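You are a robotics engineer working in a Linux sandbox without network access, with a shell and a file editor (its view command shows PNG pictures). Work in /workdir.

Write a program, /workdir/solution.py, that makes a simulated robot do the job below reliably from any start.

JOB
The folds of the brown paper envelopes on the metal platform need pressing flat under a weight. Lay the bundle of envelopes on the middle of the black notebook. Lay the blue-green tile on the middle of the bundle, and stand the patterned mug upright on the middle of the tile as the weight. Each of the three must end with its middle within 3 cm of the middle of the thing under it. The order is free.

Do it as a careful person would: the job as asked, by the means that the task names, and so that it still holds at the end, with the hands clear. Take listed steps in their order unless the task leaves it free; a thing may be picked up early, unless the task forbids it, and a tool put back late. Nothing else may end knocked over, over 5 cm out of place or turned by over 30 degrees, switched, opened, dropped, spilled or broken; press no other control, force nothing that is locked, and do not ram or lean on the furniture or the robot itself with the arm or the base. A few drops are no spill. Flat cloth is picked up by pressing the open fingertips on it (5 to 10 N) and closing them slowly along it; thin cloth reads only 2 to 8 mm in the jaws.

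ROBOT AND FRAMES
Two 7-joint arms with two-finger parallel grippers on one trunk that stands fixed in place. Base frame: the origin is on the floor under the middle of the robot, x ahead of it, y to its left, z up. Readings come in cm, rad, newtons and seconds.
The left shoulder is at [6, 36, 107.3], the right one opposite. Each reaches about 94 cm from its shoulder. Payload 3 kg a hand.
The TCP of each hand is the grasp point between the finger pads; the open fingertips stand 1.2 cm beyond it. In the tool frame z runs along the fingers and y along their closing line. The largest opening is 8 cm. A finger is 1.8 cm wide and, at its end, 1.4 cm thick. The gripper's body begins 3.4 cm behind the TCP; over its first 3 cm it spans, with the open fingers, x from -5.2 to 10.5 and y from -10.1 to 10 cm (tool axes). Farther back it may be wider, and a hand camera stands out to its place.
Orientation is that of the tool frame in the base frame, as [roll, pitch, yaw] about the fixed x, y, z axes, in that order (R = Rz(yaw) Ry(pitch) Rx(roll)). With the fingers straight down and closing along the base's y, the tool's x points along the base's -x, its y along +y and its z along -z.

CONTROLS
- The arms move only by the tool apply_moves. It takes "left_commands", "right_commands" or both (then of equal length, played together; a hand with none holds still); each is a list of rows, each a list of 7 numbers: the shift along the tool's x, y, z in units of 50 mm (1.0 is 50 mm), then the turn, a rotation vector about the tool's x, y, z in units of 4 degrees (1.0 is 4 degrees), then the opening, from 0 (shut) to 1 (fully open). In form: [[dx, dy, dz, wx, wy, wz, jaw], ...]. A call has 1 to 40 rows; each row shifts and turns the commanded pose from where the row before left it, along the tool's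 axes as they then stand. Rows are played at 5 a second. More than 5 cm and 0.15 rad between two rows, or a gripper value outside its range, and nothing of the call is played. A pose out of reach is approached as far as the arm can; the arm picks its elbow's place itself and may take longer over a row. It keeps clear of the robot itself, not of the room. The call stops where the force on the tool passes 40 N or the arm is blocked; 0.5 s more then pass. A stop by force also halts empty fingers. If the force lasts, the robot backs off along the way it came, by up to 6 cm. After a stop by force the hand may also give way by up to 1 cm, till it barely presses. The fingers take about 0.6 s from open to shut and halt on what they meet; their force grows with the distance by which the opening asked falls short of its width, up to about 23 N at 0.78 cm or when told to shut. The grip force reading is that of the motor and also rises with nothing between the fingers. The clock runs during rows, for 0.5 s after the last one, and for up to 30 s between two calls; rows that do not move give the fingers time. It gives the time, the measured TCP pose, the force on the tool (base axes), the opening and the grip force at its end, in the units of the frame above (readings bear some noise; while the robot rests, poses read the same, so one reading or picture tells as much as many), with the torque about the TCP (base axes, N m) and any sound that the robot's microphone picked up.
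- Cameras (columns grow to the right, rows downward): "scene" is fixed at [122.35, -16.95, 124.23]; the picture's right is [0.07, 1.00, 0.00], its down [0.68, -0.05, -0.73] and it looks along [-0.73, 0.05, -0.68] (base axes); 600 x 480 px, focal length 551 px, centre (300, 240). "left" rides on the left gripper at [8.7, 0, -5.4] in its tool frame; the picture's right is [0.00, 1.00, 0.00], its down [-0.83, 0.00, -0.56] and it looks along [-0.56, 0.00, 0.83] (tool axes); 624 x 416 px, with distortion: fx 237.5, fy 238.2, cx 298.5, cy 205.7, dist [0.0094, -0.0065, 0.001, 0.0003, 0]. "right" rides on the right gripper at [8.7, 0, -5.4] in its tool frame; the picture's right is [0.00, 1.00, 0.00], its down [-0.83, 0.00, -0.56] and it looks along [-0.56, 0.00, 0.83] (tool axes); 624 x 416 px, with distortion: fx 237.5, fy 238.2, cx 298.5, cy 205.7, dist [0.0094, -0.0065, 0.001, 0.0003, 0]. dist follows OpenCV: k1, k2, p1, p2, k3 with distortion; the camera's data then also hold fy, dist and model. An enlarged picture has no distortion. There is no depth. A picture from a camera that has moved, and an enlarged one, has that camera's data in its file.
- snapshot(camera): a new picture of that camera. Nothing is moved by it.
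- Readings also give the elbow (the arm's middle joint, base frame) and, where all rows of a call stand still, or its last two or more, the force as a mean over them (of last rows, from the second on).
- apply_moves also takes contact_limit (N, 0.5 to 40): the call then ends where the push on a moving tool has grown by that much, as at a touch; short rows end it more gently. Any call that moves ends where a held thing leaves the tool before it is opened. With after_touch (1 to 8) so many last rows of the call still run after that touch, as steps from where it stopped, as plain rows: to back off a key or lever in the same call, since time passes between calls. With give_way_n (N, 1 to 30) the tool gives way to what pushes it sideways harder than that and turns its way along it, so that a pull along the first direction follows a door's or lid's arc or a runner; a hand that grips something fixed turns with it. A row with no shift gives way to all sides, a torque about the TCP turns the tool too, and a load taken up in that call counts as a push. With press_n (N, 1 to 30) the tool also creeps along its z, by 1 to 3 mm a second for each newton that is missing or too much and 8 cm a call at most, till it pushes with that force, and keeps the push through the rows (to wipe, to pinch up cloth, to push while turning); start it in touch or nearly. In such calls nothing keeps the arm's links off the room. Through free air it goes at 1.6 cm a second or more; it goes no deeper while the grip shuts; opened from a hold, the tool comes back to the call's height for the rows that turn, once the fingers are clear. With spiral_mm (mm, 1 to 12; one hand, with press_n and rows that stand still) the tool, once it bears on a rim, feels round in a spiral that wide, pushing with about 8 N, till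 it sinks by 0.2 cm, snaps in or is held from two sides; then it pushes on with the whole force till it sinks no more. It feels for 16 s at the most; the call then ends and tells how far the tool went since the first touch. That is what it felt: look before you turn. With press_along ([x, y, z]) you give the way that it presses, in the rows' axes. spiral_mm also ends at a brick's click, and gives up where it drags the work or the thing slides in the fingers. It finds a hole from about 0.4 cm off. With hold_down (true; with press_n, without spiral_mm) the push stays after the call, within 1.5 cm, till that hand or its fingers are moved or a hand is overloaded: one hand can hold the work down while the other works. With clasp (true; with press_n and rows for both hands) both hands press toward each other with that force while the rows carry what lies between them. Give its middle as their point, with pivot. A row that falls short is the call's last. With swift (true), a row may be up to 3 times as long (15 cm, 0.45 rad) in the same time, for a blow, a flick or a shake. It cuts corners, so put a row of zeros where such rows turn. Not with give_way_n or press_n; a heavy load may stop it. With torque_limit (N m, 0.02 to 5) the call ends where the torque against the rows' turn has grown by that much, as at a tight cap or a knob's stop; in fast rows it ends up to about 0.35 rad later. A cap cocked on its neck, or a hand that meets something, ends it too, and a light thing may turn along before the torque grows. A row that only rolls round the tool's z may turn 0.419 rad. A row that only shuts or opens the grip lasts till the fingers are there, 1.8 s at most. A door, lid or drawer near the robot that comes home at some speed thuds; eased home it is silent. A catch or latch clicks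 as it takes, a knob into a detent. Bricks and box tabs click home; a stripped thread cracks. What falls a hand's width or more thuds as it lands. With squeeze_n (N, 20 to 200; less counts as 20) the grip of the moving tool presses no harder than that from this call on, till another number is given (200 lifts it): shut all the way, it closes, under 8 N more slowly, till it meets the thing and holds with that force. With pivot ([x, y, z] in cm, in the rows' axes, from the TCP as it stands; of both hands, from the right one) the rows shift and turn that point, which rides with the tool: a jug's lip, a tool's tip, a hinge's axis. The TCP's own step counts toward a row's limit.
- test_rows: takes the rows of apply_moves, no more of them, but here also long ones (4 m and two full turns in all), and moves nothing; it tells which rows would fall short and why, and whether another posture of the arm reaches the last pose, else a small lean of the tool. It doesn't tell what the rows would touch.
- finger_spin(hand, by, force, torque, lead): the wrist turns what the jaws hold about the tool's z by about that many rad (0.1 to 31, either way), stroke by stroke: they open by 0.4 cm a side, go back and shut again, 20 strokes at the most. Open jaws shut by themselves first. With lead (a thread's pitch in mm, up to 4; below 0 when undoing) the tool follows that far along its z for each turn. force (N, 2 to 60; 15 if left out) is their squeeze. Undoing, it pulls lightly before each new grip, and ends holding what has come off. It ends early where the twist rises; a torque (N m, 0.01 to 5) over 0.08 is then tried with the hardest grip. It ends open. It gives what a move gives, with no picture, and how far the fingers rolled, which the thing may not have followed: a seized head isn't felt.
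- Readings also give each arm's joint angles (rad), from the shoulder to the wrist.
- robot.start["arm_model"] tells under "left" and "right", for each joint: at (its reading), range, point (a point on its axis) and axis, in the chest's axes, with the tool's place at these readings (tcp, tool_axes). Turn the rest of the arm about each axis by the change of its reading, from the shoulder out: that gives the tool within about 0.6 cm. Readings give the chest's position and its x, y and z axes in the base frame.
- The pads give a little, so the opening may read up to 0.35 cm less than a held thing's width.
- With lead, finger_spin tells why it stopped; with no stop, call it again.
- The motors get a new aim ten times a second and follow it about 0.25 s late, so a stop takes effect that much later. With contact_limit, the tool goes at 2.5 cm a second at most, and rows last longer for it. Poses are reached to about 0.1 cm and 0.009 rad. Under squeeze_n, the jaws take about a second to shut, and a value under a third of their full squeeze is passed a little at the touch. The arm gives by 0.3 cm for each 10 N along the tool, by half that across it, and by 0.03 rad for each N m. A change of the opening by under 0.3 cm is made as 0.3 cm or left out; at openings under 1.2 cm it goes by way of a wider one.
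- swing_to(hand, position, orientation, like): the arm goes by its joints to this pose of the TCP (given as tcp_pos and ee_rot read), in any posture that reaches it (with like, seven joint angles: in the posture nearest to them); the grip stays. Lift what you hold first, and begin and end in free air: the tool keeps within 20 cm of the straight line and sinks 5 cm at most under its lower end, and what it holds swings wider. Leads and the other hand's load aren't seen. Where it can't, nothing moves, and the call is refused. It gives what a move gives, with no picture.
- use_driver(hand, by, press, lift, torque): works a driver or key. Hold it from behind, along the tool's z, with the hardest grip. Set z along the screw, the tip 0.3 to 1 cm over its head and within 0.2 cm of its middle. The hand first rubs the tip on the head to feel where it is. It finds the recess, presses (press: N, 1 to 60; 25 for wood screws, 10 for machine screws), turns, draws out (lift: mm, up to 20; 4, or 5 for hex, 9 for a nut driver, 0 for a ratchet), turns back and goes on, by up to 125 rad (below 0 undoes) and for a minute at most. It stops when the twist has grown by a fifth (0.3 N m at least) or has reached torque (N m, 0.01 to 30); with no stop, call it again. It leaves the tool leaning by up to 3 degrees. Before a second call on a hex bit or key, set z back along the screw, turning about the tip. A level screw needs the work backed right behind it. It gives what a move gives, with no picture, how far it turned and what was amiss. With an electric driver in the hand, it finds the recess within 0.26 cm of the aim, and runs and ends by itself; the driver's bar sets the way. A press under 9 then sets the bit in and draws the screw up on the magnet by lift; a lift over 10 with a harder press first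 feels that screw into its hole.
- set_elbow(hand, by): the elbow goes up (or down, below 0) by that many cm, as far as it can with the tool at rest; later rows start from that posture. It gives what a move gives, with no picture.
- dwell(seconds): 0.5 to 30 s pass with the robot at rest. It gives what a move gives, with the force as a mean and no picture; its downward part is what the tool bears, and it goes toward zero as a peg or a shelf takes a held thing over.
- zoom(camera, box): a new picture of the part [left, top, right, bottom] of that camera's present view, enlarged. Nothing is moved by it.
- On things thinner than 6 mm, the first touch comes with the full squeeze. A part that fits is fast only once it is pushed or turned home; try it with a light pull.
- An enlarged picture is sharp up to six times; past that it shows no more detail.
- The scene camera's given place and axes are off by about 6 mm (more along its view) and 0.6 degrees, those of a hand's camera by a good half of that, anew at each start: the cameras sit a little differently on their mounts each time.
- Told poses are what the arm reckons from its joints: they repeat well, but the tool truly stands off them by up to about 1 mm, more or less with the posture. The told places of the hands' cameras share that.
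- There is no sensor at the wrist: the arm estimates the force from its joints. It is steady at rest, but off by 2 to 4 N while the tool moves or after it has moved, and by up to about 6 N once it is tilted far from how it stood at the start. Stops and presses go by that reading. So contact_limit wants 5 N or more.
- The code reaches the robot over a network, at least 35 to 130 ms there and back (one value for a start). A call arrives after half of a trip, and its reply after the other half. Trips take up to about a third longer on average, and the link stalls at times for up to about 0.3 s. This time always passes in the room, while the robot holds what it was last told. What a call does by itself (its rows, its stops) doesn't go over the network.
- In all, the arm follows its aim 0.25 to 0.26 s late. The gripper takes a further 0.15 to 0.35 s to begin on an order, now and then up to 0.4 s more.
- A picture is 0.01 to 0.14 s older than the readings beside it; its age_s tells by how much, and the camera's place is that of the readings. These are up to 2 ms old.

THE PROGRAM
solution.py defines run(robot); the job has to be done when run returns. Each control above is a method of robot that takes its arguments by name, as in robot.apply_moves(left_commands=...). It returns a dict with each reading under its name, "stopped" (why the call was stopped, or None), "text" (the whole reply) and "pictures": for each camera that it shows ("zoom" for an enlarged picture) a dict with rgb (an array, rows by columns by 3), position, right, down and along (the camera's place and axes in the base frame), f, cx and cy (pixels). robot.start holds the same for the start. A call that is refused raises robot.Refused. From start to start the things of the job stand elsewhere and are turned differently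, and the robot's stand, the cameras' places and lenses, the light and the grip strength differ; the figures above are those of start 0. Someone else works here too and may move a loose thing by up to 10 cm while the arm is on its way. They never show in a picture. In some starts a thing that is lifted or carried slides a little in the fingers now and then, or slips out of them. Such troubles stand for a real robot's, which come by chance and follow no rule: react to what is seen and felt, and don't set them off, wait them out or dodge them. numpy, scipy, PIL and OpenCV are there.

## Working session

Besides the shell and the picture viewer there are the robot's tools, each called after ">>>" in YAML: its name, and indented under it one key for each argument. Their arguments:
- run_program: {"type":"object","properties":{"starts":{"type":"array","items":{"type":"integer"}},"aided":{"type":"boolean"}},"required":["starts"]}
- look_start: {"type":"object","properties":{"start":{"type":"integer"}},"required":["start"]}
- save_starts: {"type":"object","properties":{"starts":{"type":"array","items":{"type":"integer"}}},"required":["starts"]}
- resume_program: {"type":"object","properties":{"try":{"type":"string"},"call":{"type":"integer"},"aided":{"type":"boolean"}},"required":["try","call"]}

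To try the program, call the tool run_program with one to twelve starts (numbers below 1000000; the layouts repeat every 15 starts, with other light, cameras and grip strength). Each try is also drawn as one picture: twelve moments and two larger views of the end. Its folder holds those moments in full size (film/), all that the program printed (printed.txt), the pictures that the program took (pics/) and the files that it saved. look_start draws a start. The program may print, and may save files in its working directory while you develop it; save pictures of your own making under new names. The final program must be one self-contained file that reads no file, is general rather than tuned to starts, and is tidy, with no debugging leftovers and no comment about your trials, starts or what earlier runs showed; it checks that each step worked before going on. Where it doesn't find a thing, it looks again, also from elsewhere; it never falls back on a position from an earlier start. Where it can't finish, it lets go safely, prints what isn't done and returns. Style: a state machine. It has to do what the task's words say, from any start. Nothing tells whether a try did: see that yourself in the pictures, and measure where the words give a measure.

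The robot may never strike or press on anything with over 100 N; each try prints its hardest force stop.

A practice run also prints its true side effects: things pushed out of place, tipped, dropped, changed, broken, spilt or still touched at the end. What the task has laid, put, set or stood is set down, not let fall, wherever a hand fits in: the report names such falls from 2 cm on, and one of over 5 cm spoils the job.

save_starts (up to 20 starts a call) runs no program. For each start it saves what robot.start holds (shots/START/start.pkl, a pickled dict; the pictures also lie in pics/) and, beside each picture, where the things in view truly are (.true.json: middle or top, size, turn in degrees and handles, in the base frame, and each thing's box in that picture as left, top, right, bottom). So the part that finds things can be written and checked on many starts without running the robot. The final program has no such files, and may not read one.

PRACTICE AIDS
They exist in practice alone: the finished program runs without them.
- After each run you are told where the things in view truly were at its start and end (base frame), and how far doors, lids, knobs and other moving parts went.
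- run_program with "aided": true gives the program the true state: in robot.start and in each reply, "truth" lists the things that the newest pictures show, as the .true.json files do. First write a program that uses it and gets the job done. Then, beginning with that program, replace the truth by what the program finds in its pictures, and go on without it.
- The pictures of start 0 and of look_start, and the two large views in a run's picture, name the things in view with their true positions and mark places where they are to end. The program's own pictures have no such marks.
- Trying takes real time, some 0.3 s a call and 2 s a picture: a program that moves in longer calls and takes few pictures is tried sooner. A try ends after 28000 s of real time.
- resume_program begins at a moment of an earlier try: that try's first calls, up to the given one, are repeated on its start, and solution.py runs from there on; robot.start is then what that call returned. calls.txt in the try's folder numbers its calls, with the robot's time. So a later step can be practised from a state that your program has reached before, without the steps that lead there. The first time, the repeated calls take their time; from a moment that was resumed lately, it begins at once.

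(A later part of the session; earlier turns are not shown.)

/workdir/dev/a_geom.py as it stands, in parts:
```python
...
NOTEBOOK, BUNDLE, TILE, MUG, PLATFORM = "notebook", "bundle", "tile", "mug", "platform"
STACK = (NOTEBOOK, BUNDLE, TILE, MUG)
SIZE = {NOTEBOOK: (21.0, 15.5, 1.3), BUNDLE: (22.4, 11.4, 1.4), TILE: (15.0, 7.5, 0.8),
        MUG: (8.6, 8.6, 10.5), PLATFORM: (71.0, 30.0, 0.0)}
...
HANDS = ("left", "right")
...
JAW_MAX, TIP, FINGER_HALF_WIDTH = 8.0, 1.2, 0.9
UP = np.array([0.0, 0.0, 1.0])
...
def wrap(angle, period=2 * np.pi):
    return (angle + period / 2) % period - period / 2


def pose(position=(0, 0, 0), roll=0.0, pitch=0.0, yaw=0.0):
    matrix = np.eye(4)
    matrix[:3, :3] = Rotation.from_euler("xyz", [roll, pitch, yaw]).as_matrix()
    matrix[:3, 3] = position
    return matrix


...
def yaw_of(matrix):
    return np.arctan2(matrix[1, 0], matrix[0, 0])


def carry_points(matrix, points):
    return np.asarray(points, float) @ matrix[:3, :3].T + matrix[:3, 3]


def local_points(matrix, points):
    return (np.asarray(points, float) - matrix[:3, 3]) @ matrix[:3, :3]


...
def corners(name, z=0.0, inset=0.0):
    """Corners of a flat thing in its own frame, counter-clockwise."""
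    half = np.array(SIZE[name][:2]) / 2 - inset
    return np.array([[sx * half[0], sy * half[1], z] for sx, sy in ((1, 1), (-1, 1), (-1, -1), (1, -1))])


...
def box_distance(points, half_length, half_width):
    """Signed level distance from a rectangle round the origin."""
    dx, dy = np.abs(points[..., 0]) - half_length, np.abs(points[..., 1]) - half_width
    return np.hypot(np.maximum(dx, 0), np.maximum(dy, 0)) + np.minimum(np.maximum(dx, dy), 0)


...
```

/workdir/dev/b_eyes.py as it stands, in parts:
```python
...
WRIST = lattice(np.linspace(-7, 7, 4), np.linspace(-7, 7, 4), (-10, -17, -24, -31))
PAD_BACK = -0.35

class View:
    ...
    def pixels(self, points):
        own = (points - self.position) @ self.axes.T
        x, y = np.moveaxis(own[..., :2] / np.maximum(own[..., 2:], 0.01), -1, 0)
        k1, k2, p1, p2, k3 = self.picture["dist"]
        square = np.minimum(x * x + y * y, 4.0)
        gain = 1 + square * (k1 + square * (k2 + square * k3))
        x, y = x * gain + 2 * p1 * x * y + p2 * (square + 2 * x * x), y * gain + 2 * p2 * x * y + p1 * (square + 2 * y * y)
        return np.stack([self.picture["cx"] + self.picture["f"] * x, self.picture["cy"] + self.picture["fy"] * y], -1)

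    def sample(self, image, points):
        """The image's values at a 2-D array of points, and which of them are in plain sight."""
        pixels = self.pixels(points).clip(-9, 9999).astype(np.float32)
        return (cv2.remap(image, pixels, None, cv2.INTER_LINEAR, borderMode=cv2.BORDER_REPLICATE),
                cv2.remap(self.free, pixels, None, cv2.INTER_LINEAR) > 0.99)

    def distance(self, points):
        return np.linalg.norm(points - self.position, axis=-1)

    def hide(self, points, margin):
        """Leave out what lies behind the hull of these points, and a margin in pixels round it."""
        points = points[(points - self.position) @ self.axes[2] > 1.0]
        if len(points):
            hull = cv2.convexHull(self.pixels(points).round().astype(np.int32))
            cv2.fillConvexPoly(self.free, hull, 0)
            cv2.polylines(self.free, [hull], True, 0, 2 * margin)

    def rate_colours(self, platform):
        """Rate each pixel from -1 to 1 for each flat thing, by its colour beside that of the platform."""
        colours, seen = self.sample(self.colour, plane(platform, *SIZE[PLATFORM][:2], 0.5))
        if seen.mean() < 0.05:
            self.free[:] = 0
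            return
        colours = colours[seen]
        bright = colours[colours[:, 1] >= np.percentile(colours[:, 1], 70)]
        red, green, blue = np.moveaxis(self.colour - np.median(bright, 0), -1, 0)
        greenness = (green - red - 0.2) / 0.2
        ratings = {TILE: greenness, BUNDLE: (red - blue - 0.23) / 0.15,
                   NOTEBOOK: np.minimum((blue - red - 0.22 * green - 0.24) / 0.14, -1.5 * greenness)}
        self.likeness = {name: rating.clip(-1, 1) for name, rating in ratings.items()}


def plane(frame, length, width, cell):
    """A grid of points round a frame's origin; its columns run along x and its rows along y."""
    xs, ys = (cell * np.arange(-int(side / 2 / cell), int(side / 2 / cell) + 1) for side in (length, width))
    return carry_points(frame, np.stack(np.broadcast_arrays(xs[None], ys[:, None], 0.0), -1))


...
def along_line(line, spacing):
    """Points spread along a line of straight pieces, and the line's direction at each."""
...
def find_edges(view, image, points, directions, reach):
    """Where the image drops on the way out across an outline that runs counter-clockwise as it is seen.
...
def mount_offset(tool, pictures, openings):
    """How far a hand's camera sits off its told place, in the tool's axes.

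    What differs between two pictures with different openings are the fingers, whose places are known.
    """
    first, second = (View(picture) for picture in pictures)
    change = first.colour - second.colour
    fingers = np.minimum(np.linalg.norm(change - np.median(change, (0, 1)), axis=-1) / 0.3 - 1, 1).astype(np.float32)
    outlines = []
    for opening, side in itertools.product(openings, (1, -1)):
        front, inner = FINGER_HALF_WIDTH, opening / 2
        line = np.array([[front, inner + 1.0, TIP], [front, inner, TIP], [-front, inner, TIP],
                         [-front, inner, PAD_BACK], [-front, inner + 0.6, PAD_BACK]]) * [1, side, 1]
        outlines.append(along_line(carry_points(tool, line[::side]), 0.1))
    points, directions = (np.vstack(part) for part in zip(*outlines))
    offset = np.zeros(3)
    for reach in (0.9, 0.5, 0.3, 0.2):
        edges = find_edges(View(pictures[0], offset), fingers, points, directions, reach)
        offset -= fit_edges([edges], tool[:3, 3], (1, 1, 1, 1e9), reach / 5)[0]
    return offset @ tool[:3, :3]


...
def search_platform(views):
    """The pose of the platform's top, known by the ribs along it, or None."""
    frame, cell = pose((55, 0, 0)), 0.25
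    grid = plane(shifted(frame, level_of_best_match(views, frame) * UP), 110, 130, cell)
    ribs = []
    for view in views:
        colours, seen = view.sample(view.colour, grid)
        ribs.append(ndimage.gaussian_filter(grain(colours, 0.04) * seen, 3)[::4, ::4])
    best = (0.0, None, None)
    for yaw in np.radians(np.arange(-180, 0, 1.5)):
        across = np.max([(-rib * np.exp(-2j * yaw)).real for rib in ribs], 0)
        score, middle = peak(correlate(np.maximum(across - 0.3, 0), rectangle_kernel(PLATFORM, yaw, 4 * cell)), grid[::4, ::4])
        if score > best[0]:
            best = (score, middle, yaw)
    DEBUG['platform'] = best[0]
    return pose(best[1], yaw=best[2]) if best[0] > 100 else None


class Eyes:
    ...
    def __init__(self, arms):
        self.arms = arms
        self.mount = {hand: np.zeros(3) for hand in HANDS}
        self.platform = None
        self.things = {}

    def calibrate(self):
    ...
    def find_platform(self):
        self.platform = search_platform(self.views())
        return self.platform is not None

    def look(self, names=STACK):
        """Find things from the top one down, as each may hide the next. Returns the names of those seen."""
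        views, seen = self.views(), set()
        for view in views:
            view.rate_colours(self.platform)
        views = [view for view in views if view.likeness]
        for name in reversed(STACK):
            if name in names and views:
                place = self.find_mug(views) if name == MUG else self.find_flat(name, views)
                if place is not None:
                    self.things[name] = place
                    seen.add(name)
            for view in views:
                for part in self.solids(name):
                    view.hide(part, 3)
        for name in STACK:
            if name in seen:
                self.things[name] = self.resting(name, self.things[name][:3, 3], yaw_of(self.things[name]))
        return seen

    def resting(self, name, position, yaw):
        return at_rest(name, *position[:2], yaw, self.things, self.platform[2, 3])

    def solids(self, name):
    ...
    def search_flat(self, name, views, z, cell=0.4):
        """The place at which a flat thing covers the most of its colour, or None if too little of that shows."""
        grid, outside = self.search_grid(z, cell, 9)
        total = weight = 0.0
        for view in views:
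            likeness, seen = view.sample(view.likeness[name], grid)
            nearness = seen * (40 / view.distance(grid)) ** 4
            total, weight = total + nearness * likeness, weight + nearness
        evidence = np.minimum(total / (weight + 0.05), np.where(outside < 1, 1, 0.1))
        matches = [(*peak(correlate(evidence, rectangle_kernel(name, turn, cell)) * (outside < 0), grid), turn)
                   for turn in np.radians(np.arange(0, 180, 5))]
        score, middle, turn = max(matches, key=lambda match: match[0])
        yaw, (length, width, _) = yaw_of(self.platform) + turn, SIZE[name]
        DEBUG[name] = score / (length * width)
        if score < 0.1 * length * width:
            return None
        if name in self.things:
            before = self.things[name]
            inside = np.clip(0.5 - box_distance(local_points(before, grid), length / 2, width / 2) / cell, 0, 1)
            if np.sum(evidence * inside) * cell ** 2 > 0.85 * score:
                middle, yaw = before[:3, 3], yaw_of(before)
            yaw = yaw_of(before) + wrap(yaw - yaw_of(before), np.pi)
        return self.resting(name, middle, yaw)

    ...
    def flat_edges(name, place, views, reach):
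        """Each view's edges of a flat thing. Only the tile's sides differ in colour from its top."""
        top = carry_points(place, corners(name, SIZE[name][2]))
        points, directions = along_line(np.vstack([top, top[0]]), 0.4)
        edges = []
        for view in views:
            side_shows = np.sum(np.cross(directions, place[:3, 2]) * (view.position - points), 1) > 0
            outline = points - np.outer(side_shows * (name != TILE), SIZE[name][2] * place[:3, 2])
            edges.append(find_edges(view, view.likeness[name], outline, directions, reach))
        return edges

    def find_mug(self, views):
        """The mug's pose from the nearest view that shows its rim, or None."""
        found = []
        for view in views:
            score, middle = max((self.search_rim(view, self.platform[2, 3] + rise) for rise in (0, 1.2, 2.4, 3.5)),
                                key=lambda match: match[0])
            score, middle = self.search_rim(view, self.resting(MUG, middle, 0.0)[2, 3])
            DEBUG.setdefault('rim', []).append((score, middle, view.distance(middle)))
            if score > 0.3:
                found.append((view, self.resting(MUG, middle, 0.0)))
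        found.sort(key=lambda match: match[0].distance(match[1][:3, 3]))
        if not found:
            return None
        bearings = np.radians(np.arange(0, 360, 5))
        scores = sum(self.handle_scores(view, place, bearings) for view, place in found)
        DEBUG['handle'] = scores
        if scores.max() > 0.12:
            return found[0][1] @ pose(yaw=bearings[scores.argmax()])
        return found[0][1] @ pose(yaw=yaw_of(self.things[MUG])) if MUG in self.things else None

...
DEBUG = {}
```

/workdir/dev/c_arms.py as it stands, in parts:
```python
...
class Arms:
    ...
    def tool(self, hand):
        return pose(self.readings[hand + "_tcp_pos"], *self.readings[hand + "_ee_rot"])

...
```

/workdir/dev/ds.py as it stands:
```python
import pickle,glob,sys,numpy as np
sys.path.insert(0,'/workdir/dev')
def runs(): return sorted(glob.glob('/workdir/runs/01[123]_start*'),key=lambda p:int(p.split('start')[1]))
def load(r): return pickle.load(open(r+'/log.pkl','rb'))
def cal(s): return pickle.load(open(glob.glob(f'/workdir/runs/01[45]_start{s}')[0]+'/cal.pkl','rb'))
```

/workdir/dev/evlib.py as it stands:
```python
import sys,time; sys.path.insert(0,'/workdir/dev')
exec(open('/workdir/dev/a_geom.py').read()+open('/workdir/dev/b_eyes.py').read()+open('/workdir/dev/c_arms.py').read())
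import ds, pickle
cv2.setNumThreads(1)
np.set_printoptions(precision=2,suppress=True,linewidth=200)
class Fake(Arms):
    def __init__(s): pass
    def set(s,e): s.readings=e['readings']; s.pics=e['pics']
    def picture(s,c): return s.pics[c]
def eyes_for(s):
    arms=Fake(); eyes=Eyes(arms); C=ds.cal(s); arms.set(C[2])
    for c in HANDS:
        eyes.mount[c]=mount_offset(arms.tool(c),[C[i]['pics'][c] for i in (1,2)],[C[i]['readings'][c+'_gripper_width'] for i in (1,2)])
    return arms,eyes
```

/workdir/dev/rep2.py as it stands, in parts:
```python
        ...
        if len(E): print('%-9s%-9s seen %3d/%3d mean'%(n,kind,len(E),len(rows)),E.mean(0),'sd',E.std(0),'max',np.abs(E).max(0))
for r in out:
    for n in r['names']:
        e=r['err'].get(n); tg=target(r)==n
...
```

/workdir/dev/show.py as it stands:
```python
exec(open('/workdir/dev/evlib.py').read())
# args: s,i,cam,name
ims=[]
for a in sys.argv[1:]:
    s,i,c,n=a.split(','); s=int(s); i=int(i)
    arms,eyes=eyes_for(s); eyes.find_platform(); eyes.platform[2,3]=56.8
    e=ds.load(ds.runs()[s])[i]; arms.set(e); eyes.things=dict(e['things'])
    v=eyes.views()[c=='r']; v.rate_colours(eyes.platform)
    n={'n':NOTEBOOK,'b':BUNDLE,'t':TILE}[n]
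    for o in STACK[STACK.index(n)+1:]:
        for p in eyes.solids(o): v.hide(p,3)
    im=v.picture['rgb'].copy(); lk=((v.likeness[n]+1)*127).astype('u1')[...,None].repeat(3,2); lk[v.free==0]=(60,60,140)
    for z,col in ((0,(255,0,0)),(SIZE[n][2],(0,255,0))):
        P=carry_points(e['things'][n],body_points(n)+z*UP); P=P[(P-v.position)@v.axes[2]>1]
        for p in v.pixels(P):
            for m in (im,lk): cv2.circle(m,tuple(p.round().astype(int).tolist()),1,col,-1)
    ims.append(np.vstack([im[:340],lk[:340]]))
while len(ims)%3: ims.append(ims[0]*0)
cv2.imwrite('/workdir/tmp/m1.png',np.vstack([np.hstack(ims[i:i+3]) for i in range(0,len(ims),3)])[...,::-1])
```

View /workdir/tmp/m1.png

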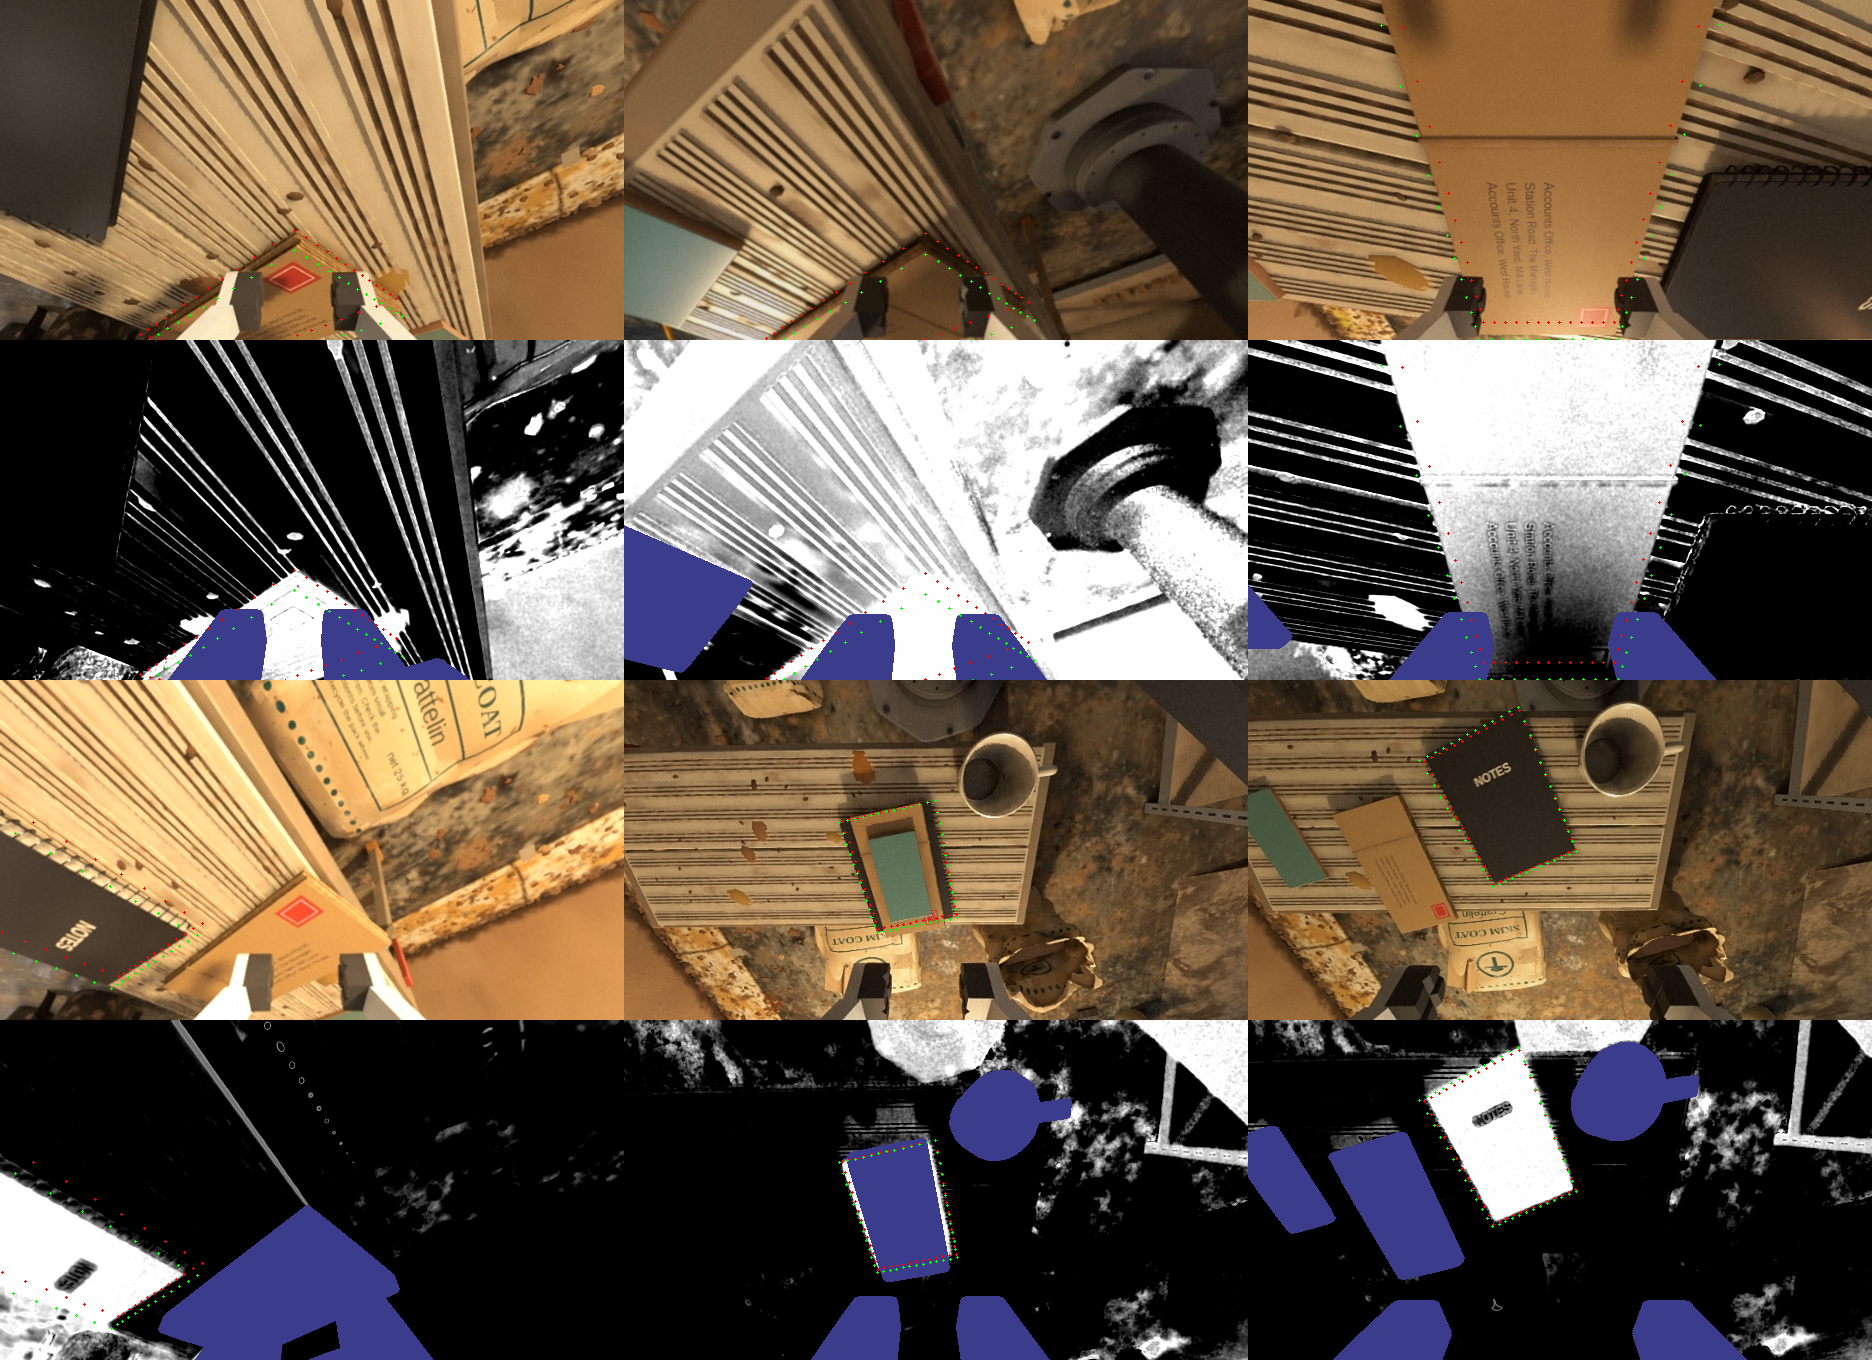

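```bash
cd /workdir && python3 - <<'E'
import re
s=open('dev/b_eyes.py').read()
old=s[s.index('    def rate_colours(self, platform):'):s.index('        greenness =')]
new='''    def platform_colour(self, platform):
        colours, seen = self.sample(self.colour, plane(platform, *SIZE[PLATFORM][:2], 0.5))
        colours = colours[seen]
        return np.median(colours[colours[:, 1] >= np.percentile(colours[:, 1], 70)], 0)

    def rate_colours(self, reference):
        """Rate each pixel from -1 to 1 for each flat thing, by its colour beside that of the platform."""
        red, green, blue = np.moveaxis(self.colour - reference, -1, 0)
'''
s=s.replace(old,new)
s=s.replace('''        self.platform = search_platform(self.views())
        return self.platform is not None''','''        views = self.views()
        self.platform = search_platform(views)
        if self.platform is not None:
            self.references = [view.platform_colour(self.platform) for view in views]
        return self.platform is not None''')
s=s.replace('''        for view in views:
            view.rate_colours(self.platform)
        views = [view for view in views if view.likeness]
''','''        for view, reference in zip(views, self.references):
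            view.rate_colours(reference)
''').replace("if name in names and views:","if name in names:").replace("        self.platform = None\n","        self.platform = None\n        self.references = []  # the platform's colour in each camera\n")
s=s.replace("if score > 0.3:","if score > 0.52:")
open('dev/b_eyes.py','w').write(s)
E
sed -i "s/v.rate_colours(eyes.platform)/v.rate_colours(eyes.references[c=='r'])/" dev/show.py
cat > dev/ev3.py <<'E'
exec(open('/workdir/dev/evlib.py').read())
from multiprocessing import Pool
def one(s):
    arms,eyes=eyes_for(s); eyes.find_platform(); out=[]
    for i,e in enumerate(ds.load(ds.runs()[s])[1:],1):
        if e['state']=='carry': continue
        arms.set(e); eyes.things=dict(e['things'])
        for k,v in enumerate(eyes.views()):
            v.rate_colours(eyes.references[k]); tool=arms.tool(HANDS[k])
            for n in reversed(STACK):
                T=e['things'][n]
                if n!=MUG and T[2,2]>.9999:
                    top=carry_points(T,corners(n,SIZE[n][2]))
                    for j in range(4):
                        P,D=along_line(top[[j,(j+1)%4]],.4); P,D=P[2:-2],D[2:-2]
                        nrm=np.cross(D[0],UP); face=nrm@(v.position-P[0])/(v.position-P[0])[2]
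                        Q=P-(face>0)*(n==BUNDLE)*SIZE[n][2]*UP
                        p,o,off,w=find_edges(v,v.likeness[n],Q,D,1.0)
                        if len(p)>8:
                            m=np.argsort(off)[len(off)//2]
                            out.append(dict(s=s,k=k,i=i,n=n,j=j,face=face,off=off[m],o=o[m],p=p.mean(0),nrm=nrm,d=v.distance(p.mean(0)),tool=tool,cam=v.position,mad=np.median(np.abs(off-off[m])),cnt=len(p)))
                for part in eyes.solids(n): v.hide(part,2)
    return out
if __name__=='__main__':
    with Pool(2) as p: out=sum(p.map(one,range(15),1),[])
    pickle.dump(out,open('/workdir/tmp/ev3.pkl','wb'))
E
export OMP_NUM_THREADS=1 OPENBLAS_NUM_THREADS=1; python3 dev/ev3.py; cat > dev/rep3.py <<'E'
import pickle,numpy as np
np.set_printoptions(precision=2,suppress=True,linewidth=220)
O=[r for r in pickle.load(open('/workdir/tmp/ev3.pkl','rb')) if r['d']<55 and r['mad']<.15]
# unknowns: common mount bias(3), per-camera translation residual(3) and rotation(3), per thing/side/facing: grow, per thing/facing: height, px bias per thing
names={}
def idx(k): return names.setdefault(k,len(names))
rows=[]
for r in O:
    R=r['tool'][:3,:3]; o=r['o']; row={}
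    for a in range(3):
        row[idx(('bias',a))]=-(o@R)[a]; row[idx(('t',r['s'],r['k'],a))]=-(o@R)[a]
        row[idx(('r',r['s'],r['k'],a))]=-(np.cross(r['p']-r['cam'],o)@R)[a]*np.radians(1)
    f=r['face']>0
    side=r['j'] if r['n']=='notebook' else r['j']%2
    row[idx(('grow',r['n'],side))]=o@r['nrm']; row[idx(('height',r['n'],bool(f),side if r['n']=='notebook' and f else -1))]=o[2]; row[idx(('px',r['n']))]=r['d']/237
    rows.append((row,r['off'],0.03+r['d']*.002))
A=np.zeros((len(rows),len(names))); b=np.array([r[1] for r in rows]); sg=np.array([r[2] for r in rows])
for i,(row,_,_) in enumerate(rows):
    for k,v in row.items(): A[i,k]=v
pr=np.array([{'t':.1,'r':.35}.get(k[0],1.0) for k in names]); w=1/sg**2
for _ in range(8):
    x=np.linalg.solve(A.T*w@A+np.diag(1/pr**2),A.T*w@b); res=A@x-b; w=1/sg**2/(1+(res/sg/1.5)**2)
print(len(rows),'res',np.median(np.abs(res)))
for k in sorted((k for k in names if k[0] not in 'tr'),key=str): print(k,round(x[names[k]],2))
for t in 'tr':
    M=np.array([[x[names[t,s,k,a]] for a in range(3)] for s in range(15) for k in (0,1)]); print(t,M.mean(0),M.std(0),np.abs(M).max(0))
E
python3 dev/rep3.py; python3 - <<'E'
import sys; sys.path.insert(0,'/workdir/dev')
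import ds
e=ds.load(ds.runs()[1])[-1]
for t in e['truth'].values(): print(t['name'],t['foot_top_z'],t['size'])
E
```

```text
3651 res 0.0577533344345344
('bias', 0) -0.16
('bias', 1) -0.04
('bias', 2) -0.3
('grow', 'bundle', 0) -0.1
('grow', 'bundle', 1) -0.15
('grow', 'notebook', 0) -0.34
('grow', 'notebook', 1) 0.08
('grow', 'notebook', 2) 0.06
('grow', 'notebook', 3) 0.04
('grow', 'tile', 0) -0.06
('grow', 'tile', 1) -0.07
('height', 'bundle', False, -1) -0.05
('height', 'bundle', True, -1) 0.34
('height', 'notebook', False, -1) 0.07
('height', 'notebook', True, 0) -0.45
('height', 'notebook', True, 1) -0.26
('height', 'notebook', True, 2) 0.13
('height', 'notebook', True, 3) -0.66
('height', 'tile', False, -1) 0.21
('height', 'tile', True, -1) 0.18
('px', 'bundle') 0.54
('px', 'notebook') -1.14
('px', 'tile') -0.34
t [-0. -0. -0.] [0.09 0.1  0.09] [0.19 0.27 0.26]
r [-0.18 -0.04 -0.04] [0.2  0.19 0.25] [0.78 0.48 0.43]
bundle of envelopes [58.1, 59.5] [22.4, 11.4, 1.4]
notebook [56.8, 58.1] [15.5, 21.0, 1.3]
glazed tile [59.5, 60.3] [15.0, 7.5, 0.8]
patterned mug [60.3, 70.9] [12.5, 8.6, 10.5]
hop-up platform [0.0, 56.8] [97.2, 40.6, 56.8]
```

```bash
cd /workdir && sed -i "s/pr=np.array(\[{'t':.1,'r':.35}.get(k\[0\],1.0) for k in names\])/pr=np.array([0.01 if k[1]=='tile' and k[0]=='height' else {'t':.1,'r':.35}.get(k[0],1.0) for k in names])/" dev/rep3.py && python3 dev/rep3.py; python3 dev/ev0.py 2>/dev/null | tail -1
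```

```text
3651 res 0.05880025875893413
('bias', 0) -0.15
('bias', 1) -0.03
('bias', 2) -0.11
('grow', 'bundle', 0) -0.1
('grow', 'bundle', 1) -0.14
('grow', 'notebook', 0) -0.32
('grow', 'notebook', 1) 0.1
('grow', 'notebook', 2) 0.07
('grow', 'notebook', 3) 0.06
('grow', 'tile', 0) -0.05
('grow', 'tile', 1) -0.06
('height', 'bundle', False, -1) -0.22
('height', 'bundle', True, -1) 0.18
('height', 'notebook', False, -1) -0.1
('height', 'notebook', True, 0) -0.6
('height', 'notebook', True, 1) -0.42
('height', 'notebook', True, 2) -0.03
('height', 'notebook', True, 3) -0.78
('height', 'tile', False, -1) 0.01
('height', 'tile', True, -1) 0.01
('px', 'bundle') 0.55
('px', 'notebook') -1.23
('px', 'tile') -0.33
t [-0. -0. -0.] [0.09 0.1  0.09] [0.2  0.28 0.26]
r [-0.18 -0.08 -0.03] [0.2  0.19 0.25] [0.75 0.54 0.45]
[ 0.12 -0.03  0.07] [0.27 0.22 0.36]
```

```bash
cd /workdir && python3 - <<'E'
s=open('dev/b_eyes.py').read()
s=s.replace('PAD_BACK = -0.35','PAD_BACK, PAD_END = -0.53, 1.03\nCOLOURED = {NOTEBOOK: (0.8, 1.2), BUNDLE: (0.2, 1.2), TILE: (0.8, 0.8)}  # the heights between which a thing shows its colour')
s=s.replace('[front, inner + 1.0, TIP], [front, inner, TIP], [-front, inner, TIP],','[front, inner + 1.0, PAD_END], [front, inner, PAD_END], [-front, inner, PAD_END],')
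s=s.replace('self.picture["cy"] + self.picture["fy"] * y], -1)','self.picture["cy"] + self.picture["fy"] * y], -1) - 0.5')
s=s.replace('''        """Each view's edges of a flat thing. Only the tile's sides differ in colour from its top."""
        top = carry_points(place, corners(name, SIZE[name][2]))''','''        low, high = COLOURED[name]
        top = carry_points(place, corners(name, high, 0.1))''')
s=s.replace("np.outer(side_shows * (name != TILE), SIZE[name][2] * place[:3, 2])","np.outer(side_shows, (high - low) * place[:3, 2])")
s=s.replace("view.hide(part, 3)","view.hide(part, 1)")
old=s[s.index("        if score < 0.1 * length * width:"):s.index("        return self.resting(name, middle, yaw)")]
new='''        least = 0.1 * length * width
        if name in self.things:
            before = self.things[name]
            inside = np.clip(0.5 - box_distance(local_points(before, grid), length / 2, width / 2) / cell, 0, 1)
            support = np.sum(evidence * inside) * cell ** 2
            DEBUG[name] = np.array([score, support]) / (length * width)
            if support > 0.8 * score or score < least:
                return before if support > 0.3 * least else None
            yaw = yaw_of(before) + wrap(yaw - yaw_of(before), np.pi)
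        if score < least:
            return None
'''
s=s.replace(old,new)
open('dev/b_eyes.py','w').write(s)
s=open('dev/rep2.py').read()
s=s.replace("for r in out:\n    for n in r['names']:","for r in out:\n    for n in [n for n in r['names'] if n in sys.argv[2:]]:")
open('dev/rep2.py','w').write(s)
E
export OMP_NUM_THREADS=1 OPENBLAS_NUM_THREADS=1; python3 dev/ev3.py; python3 dev/rep3.py | egrep "bias|^t |^r "; python3 dev/ev2.py && python3 dev/rep2.py 0.7 bundle tile
```

```text
('bias', 0) -0.17
('bias', 1) -0.02
('bias', 2) 0.07
t [-0. -0.  0.] [0.1  0.1  0.09] [0.2  0.27 0.25]
r [-0.1   0.01  0.01] [0.2  0.2  0.25] [0.68 0.47 0.5 ]
time 0.40716955101121916
notebook survey    seen  71/ 73 mean [ 0.01 -0.04  0.   -0.03] sd [0.2  0.29 0.   0.88] max [0.48 0.67 0.   3.51]
notebook approach  seen 196/226 mean [ 0.07 -0.06  0.   -1.58] sd [ 0.44  0.65  0.   10.96] max [ 2.54  3.27  0.   88.6 ]
notebook carry     seen 101/122 mean [ 0.1   0.1   0.   -1.85] sd [ 0.67  0.9   0.   10.46] max [ 2.52  3.77  0.   88.37]
bundle   survey    seen  73/ 73 mean [-0.22 -0.06  0.   -0.16] sd [0.12 0.17 0.   0.59] max [0.51 0.62 0.   1.79]
bundle   target    seen  79/ 79 mean [-0.41 -0.1   0.    1.11] sd [2.12 0.53 0.   3.65] max [14.04  3.96  0.   28.52]
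bundle   approach  seen 147/147 mean [-0.03  0.02  0.   -0.19] sd [0.26 0.29 0.   1.35] max [0.65 0.81 0.   6.4 ]
bundle   carry     seen  87/ 87 mean [-0.16  0.12  0.   -0.62] sd [0.83 0.83 0.   8.77] max [ 6.43  5.41  0.   76.98]
tile     survey    seen  73/ 73 mean [-0.13 -0.06 -0.    0.09] sd [0.11 0.14 0.01 0.47] max [0.37 0.37 0.05 2.01]
tile     target    seen  87/ 87 mean [-0.14 -0.01 -0.01 -0.07] sd [0.12 0.09 0.03 0.37] max [0.43 0.28 0.17 1.  ]
tile     approach  seen 134/139 mean [-0.02 -0.07  0.   -0.02] sd [0.19 0.16 0.   0.33] max [0.43 0.41 0.   0.91]
tile     carry     seen  25/ 25 mean [ 0.11 -0.    0.    0.07] sd [0.21 0.19 0.   0.25] max [0.48 0.38 0.   0.55]
mug      survey    seen  71/ 73 mean [ 0.09  0.14  0.   50.93] sd [  0.18   0.19   0.   137.09] max [  0.84   1.15   0.   178.  ]
mug      target    seen  57/ 60 mean [-1.07 -0.61  0.   -0.16] sd [ 6.31  3.35  0.   94.69] max [ 34.15  18.14   0.   178.  ]
mug      approach  seen  96/166 mean [ 0.09  0.4   0.   -3.56] sd [ 0.37  0.49  0.   36.62] max [  1.76   1.8    0.   173.  ]
ERR  0 4 approach T bundle [-0.62  0.78  0.   -0.4 ] [ 0.34 -0.23] 
ERR  0 16 approach   bundle [-0.02  0.81  0.   -1.42] [0.5  0.44] 
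ERR  0 17 approach   bundle [ 0.    0.8   0.   -1.48] [0.56 0.51] 
ERR  0 18 carry   bundle [-0.04  0.82  0.   -1.36] [0.55 0.5 ] 
ERR  0 19 carry   bundle [ 0.16  0.42  0.   -4.31] [0.44 0.38] 
ERR  1 3 approach T bundle [-1.54 -0.1   0.   -0.07] [0.08 0.07] 
ERR  1 4 approach T bundle [-12.84  -3.96   0.    28.52] [0.17 0.  ] 
ERR  1 5 approach T bundle [-14.04  -2.39   0.    16.76] [0.17 0.17] 
ERR  2 16 carry   bundle [ -6.43   5.41   0.   -76.98] [0.19 0.04] 
ERR  3 4 approach T bundle [1.21 0.72 0.   0.38] [0.18 0.  ] 
ERR  3 21 carry   bundle [-0.38  0.12  0.    7.17] [0.44 0.43] 
ERR  4 9 approach   bundle [-0.26 -0.67  0.   -0.21] [0.59 0.54] 
ERR  4 10 approach   bundle [-0.14  0.76  0.   -2.9 ] [0.64 0.51] 
ERR  4 11 approach   bundle [-0.22  0.74  0.   -2.9 ] [0.62 0.58] 
ERR  4 14 approach   bundle [-0.25 -0.78  0.    0.39] [0.58 0.48] 
ERR  4 15 approach   bundle [ 0.03  0.6   0.   -6.28] [0.62 0.47] 
ERR  4 16 approach   bundle [-0.03  0.58  0.   -6.4 ] [0.63 0.57] 
ERR  4 17 carry   bundle [ 0.2   0.47  0.   -5.97] [0.64 0.58] 
ERR  4 18 carry   bundle [-0.25 -0.74  0.    1.41] [0.55 0.5 ] 
ERR  6 20 carry   bundle [ 0.82  3.68  0.   23.17] [0.53 0.51] 
ERR  8 16 carry   bundle [-0.71 -0.07  0.    0.81] [0.33 0.3 ] 
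ERR  10 5 survey   bundle [-0.49 -0.53  0.   -0.75] [0.63 0.63] 
ERR  10 27 approach   bundle [-0.21  0.67  0.   -4.27] [0.49 0.47] 
ERR  10 28 carry   bundle [-3.3   3.53  0.   -4.98] [0.32 0.25] 
```

```bash
cd /workdir && sed -i 's|front, inner = FINGER_HALF_WIDTH, opening / 2$|front, inner = FINGER_HALF_WIDTH, opening / 2 - BLUR|; s|^PAD_BACK, PAD_END = -0.53, 1.03|PAD_BACK, PAD_END, BLUR = -0.53, 1.03, 0.07|' dev/b_eyes.py && python3 dev/show.py 1,4,r,b 0,4,r,b 3,4,r,b 2,16,l,b 4,15,r,b 6,20,r,b
```

```text
(no output)
```

View /workdir/tmp/m1.png

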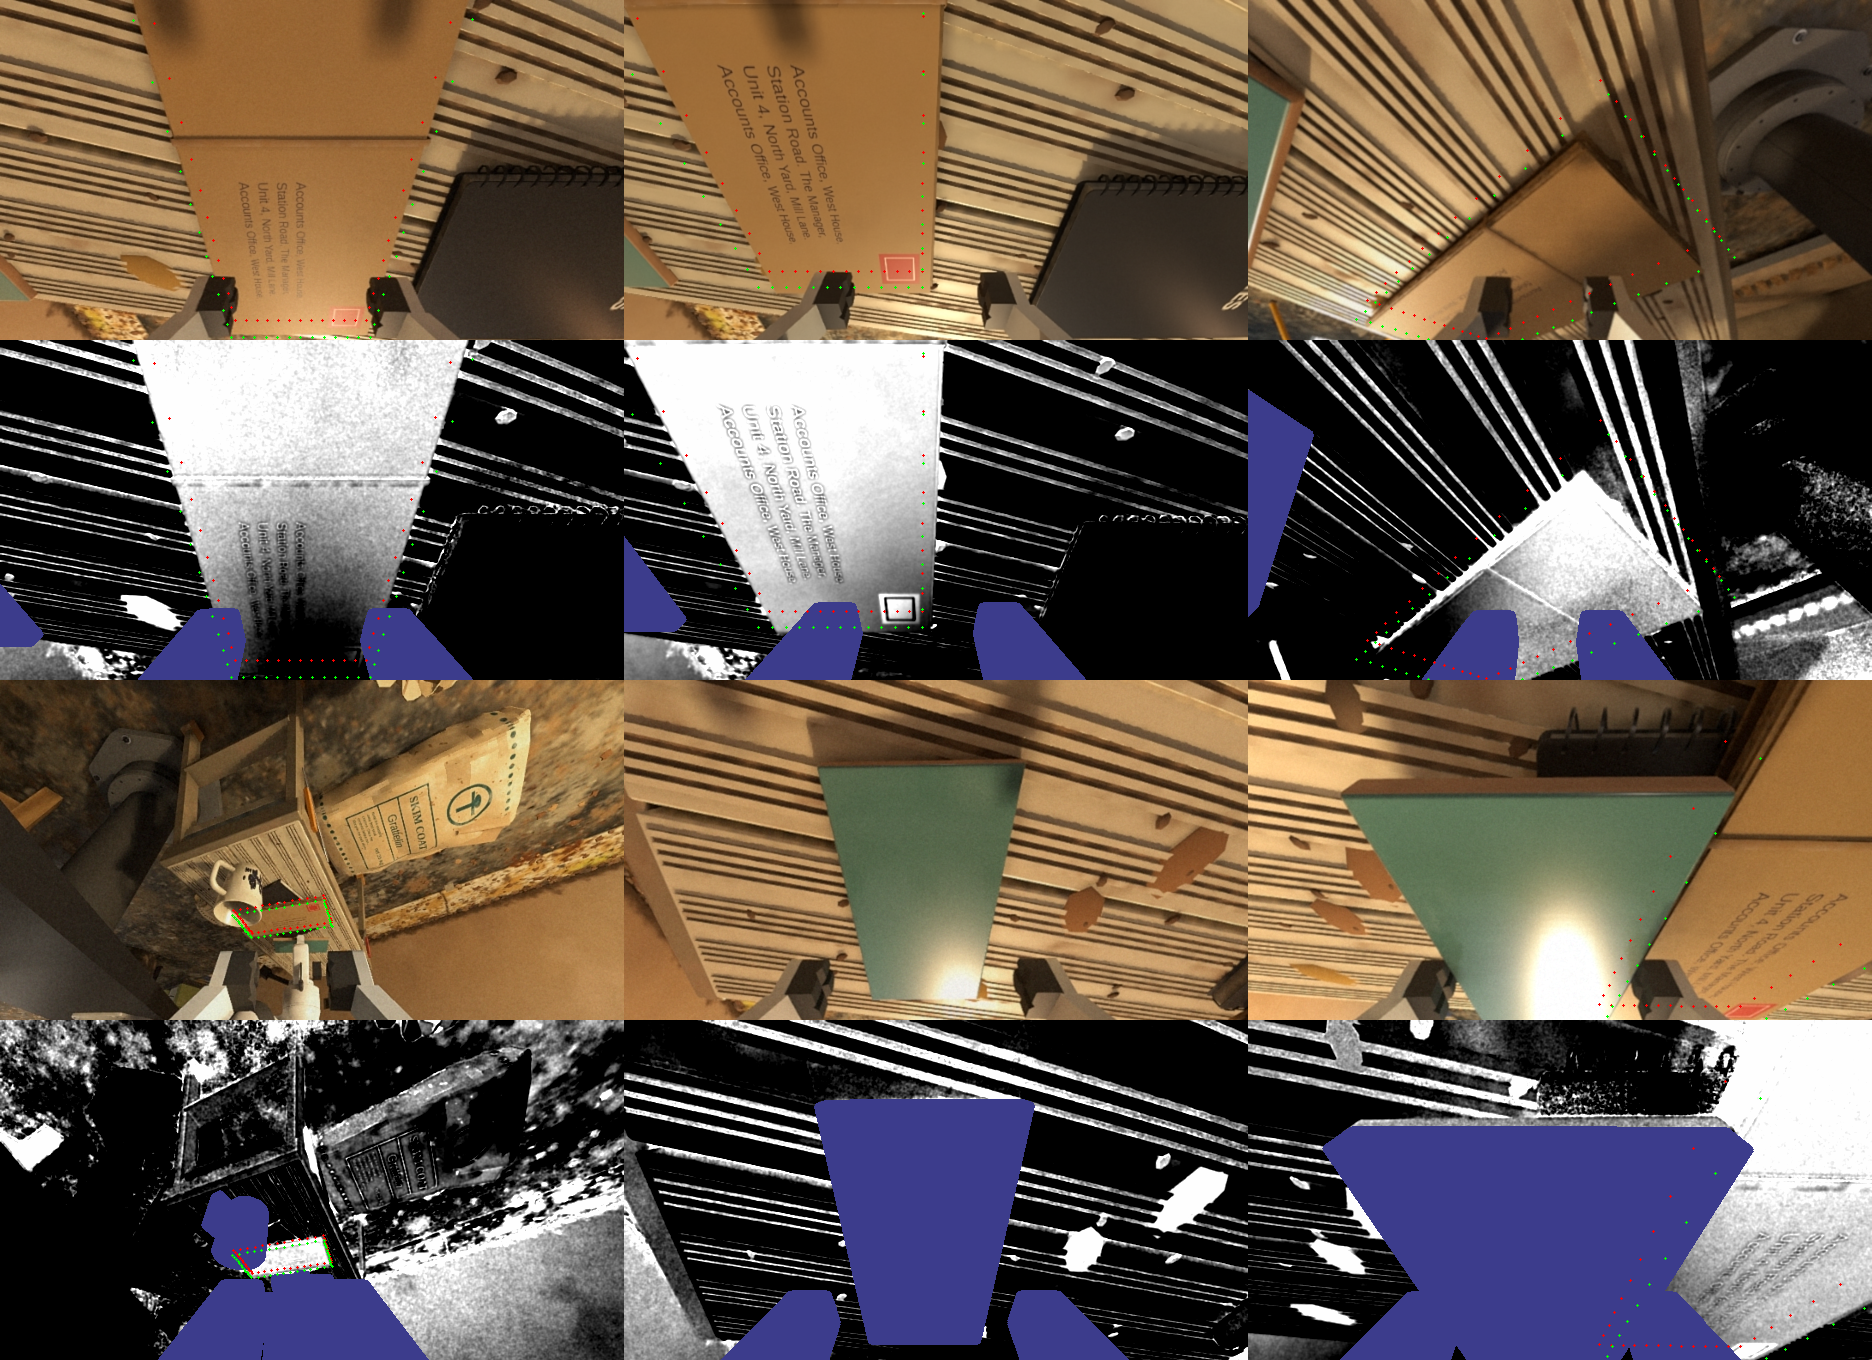

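```bash
cd /workdir && cat > dev/ev4.py <<'E'
exec(open('/workdir/dev/evlib.py').read())
from multiprocessing import Pool
def one(s):
    arms,eyes=eyes_for(s); eyes.find_platform(); eyes.platform[2,3]=56.8; out=[]; rng=np.random.default_rng(s)
    L=ds.load(ds.runs()[s])
    for i,e in enumerate(L[1:-1],1):
        if e['state']=='carry' or (e['state']=='approach' and L[i+1]['state']=='survey'): continue
        arms.set(e); eyes.things=dict(e['things'])
        for k,v in enumerate(eyes.views()):
            for n in (MUG,TILE,BUNDLE,NOTEBOOK,PLATFORM):
                if n!=MUG:
                    T=eyes.platform if n==PLATFORM else e['things'][n]; ins=4 if n==PLATFORM else 1.2
                    G=plane(T@pose((0,0,SIZE[n][2])),SIZE[n][0]-ins,SIZE[n][1]-ins,.23)
                    c,seen=v.sample(v.colour,G); seen&=v.distance(G)<50; c=c[seen]-eyes.references[k]; d=v.distance(G)[seen]
                    if len(c)>100:
                        j=rng.choice(len(c),600 if n==PLATFORM else 200,p=d**-2./(d**-2.).sum()); out.append((n,c[j]))
                for part in eyes.solids(n): v.hide(part,6)
    return out
if __name__=='__main__':
    with Pool(2) as p: out=sum(p.map(one,range(15),1),[])
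    X=np.vstack([c for n,c in out]); N=np.concatenate([[n]*len(c) for n,c in out])
    F=np.stack([X[:,1],X[:,0]-X[:,1],X[:,2]-X[:,1],np.ones(len(X))],1).astype(float)
    pickle.dump((F,N),open('/workdir/tmp/px.pkl','wb'))
    for n in (TILE,BUNDLE,NOTEBOOK):
        use=(N!=TILE)|(n!=NOTEBOOK); y=np.where(N==n,1,-1)[use]; A=F[use]; w=np.where(y>0,1/(y>0).sum(),1/(y<0).sum())
        f=lambda x:(w*np.logaddexp(0,-y*(A@x))).sum()+1e-5*x@x
        x=optimize.minimize(f,np.zeros(4)).x; r=A@x
        print(n,x,'miss',(r[y>0]<0).mean(),'false',(r[y<0]>0).mean(),'pos',np.percentile(r[y>0],[1,5,25,50,75]),'plat',np.percentile((F@x)[N==PLATFORM],[25,50,75,95,99]))
    r=F[:,1]-F[:,2]-.23; print('old',(r[N==BUNDLE]<0).mean(),(r[N==PLATFORM]>0).mean())
    im=np.full((700,1400,3),255,np.uint8)
    for n,col in ((PLATFORM,(128,128,128)),(BUNDLE,(0,100,255)),(NOTEBOOK,(0,0,0))):
        f=F[N==n][::2]
        for u,v in ((700+f[:,0]*400+300,400-(f[:,1]-f[:,2])*600),):
            ok=(u>0)&(u<1399)&(v>0)&(v<699); im[v[ok].astype(int),u[ok].astype(int)]=col
    cv2.line(im,(1000,0),(1000,700),(255,0,0)); cv2.line(im,(0,400),(1400,400),(255,0,0))
    cv2.imwrite('/workdir/tmp/m2.png',im)
E
export OMP_NUM_THREADS=1 OPENBLAS_NUM_THREADS=1; python3 dev/ev4.py
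```

```text
tile [ -0.16 -41.27  -4.8   -5.57] miss 0.006426512968299712 false 0.00727483164983165 pos [ 0.42  2.31  9.43 11.33 12.49] plat [-5.7  -4.88 -4.27 -3.51 -0.01]
bundle [  4.66  30.44 -19.54  -2.79] miss 0.025511811023622048 false 0.029504696840307428 pos [-1.35  0.62  3.35  4.2   5.01] plat [-4.02 -3.35 -2.59 -0.38  4.86]
notebook [-5.52  0.91 26.56 -4.37] miss 0.030825958702064896 false 0.025085910652920963 pos [-2.47  1.36  4.84  5.52  6.03] plat [-4.97 -4.42 -3.72 -0.8   0.98]
old 0.038766404199475066 0.05266304347826087
```

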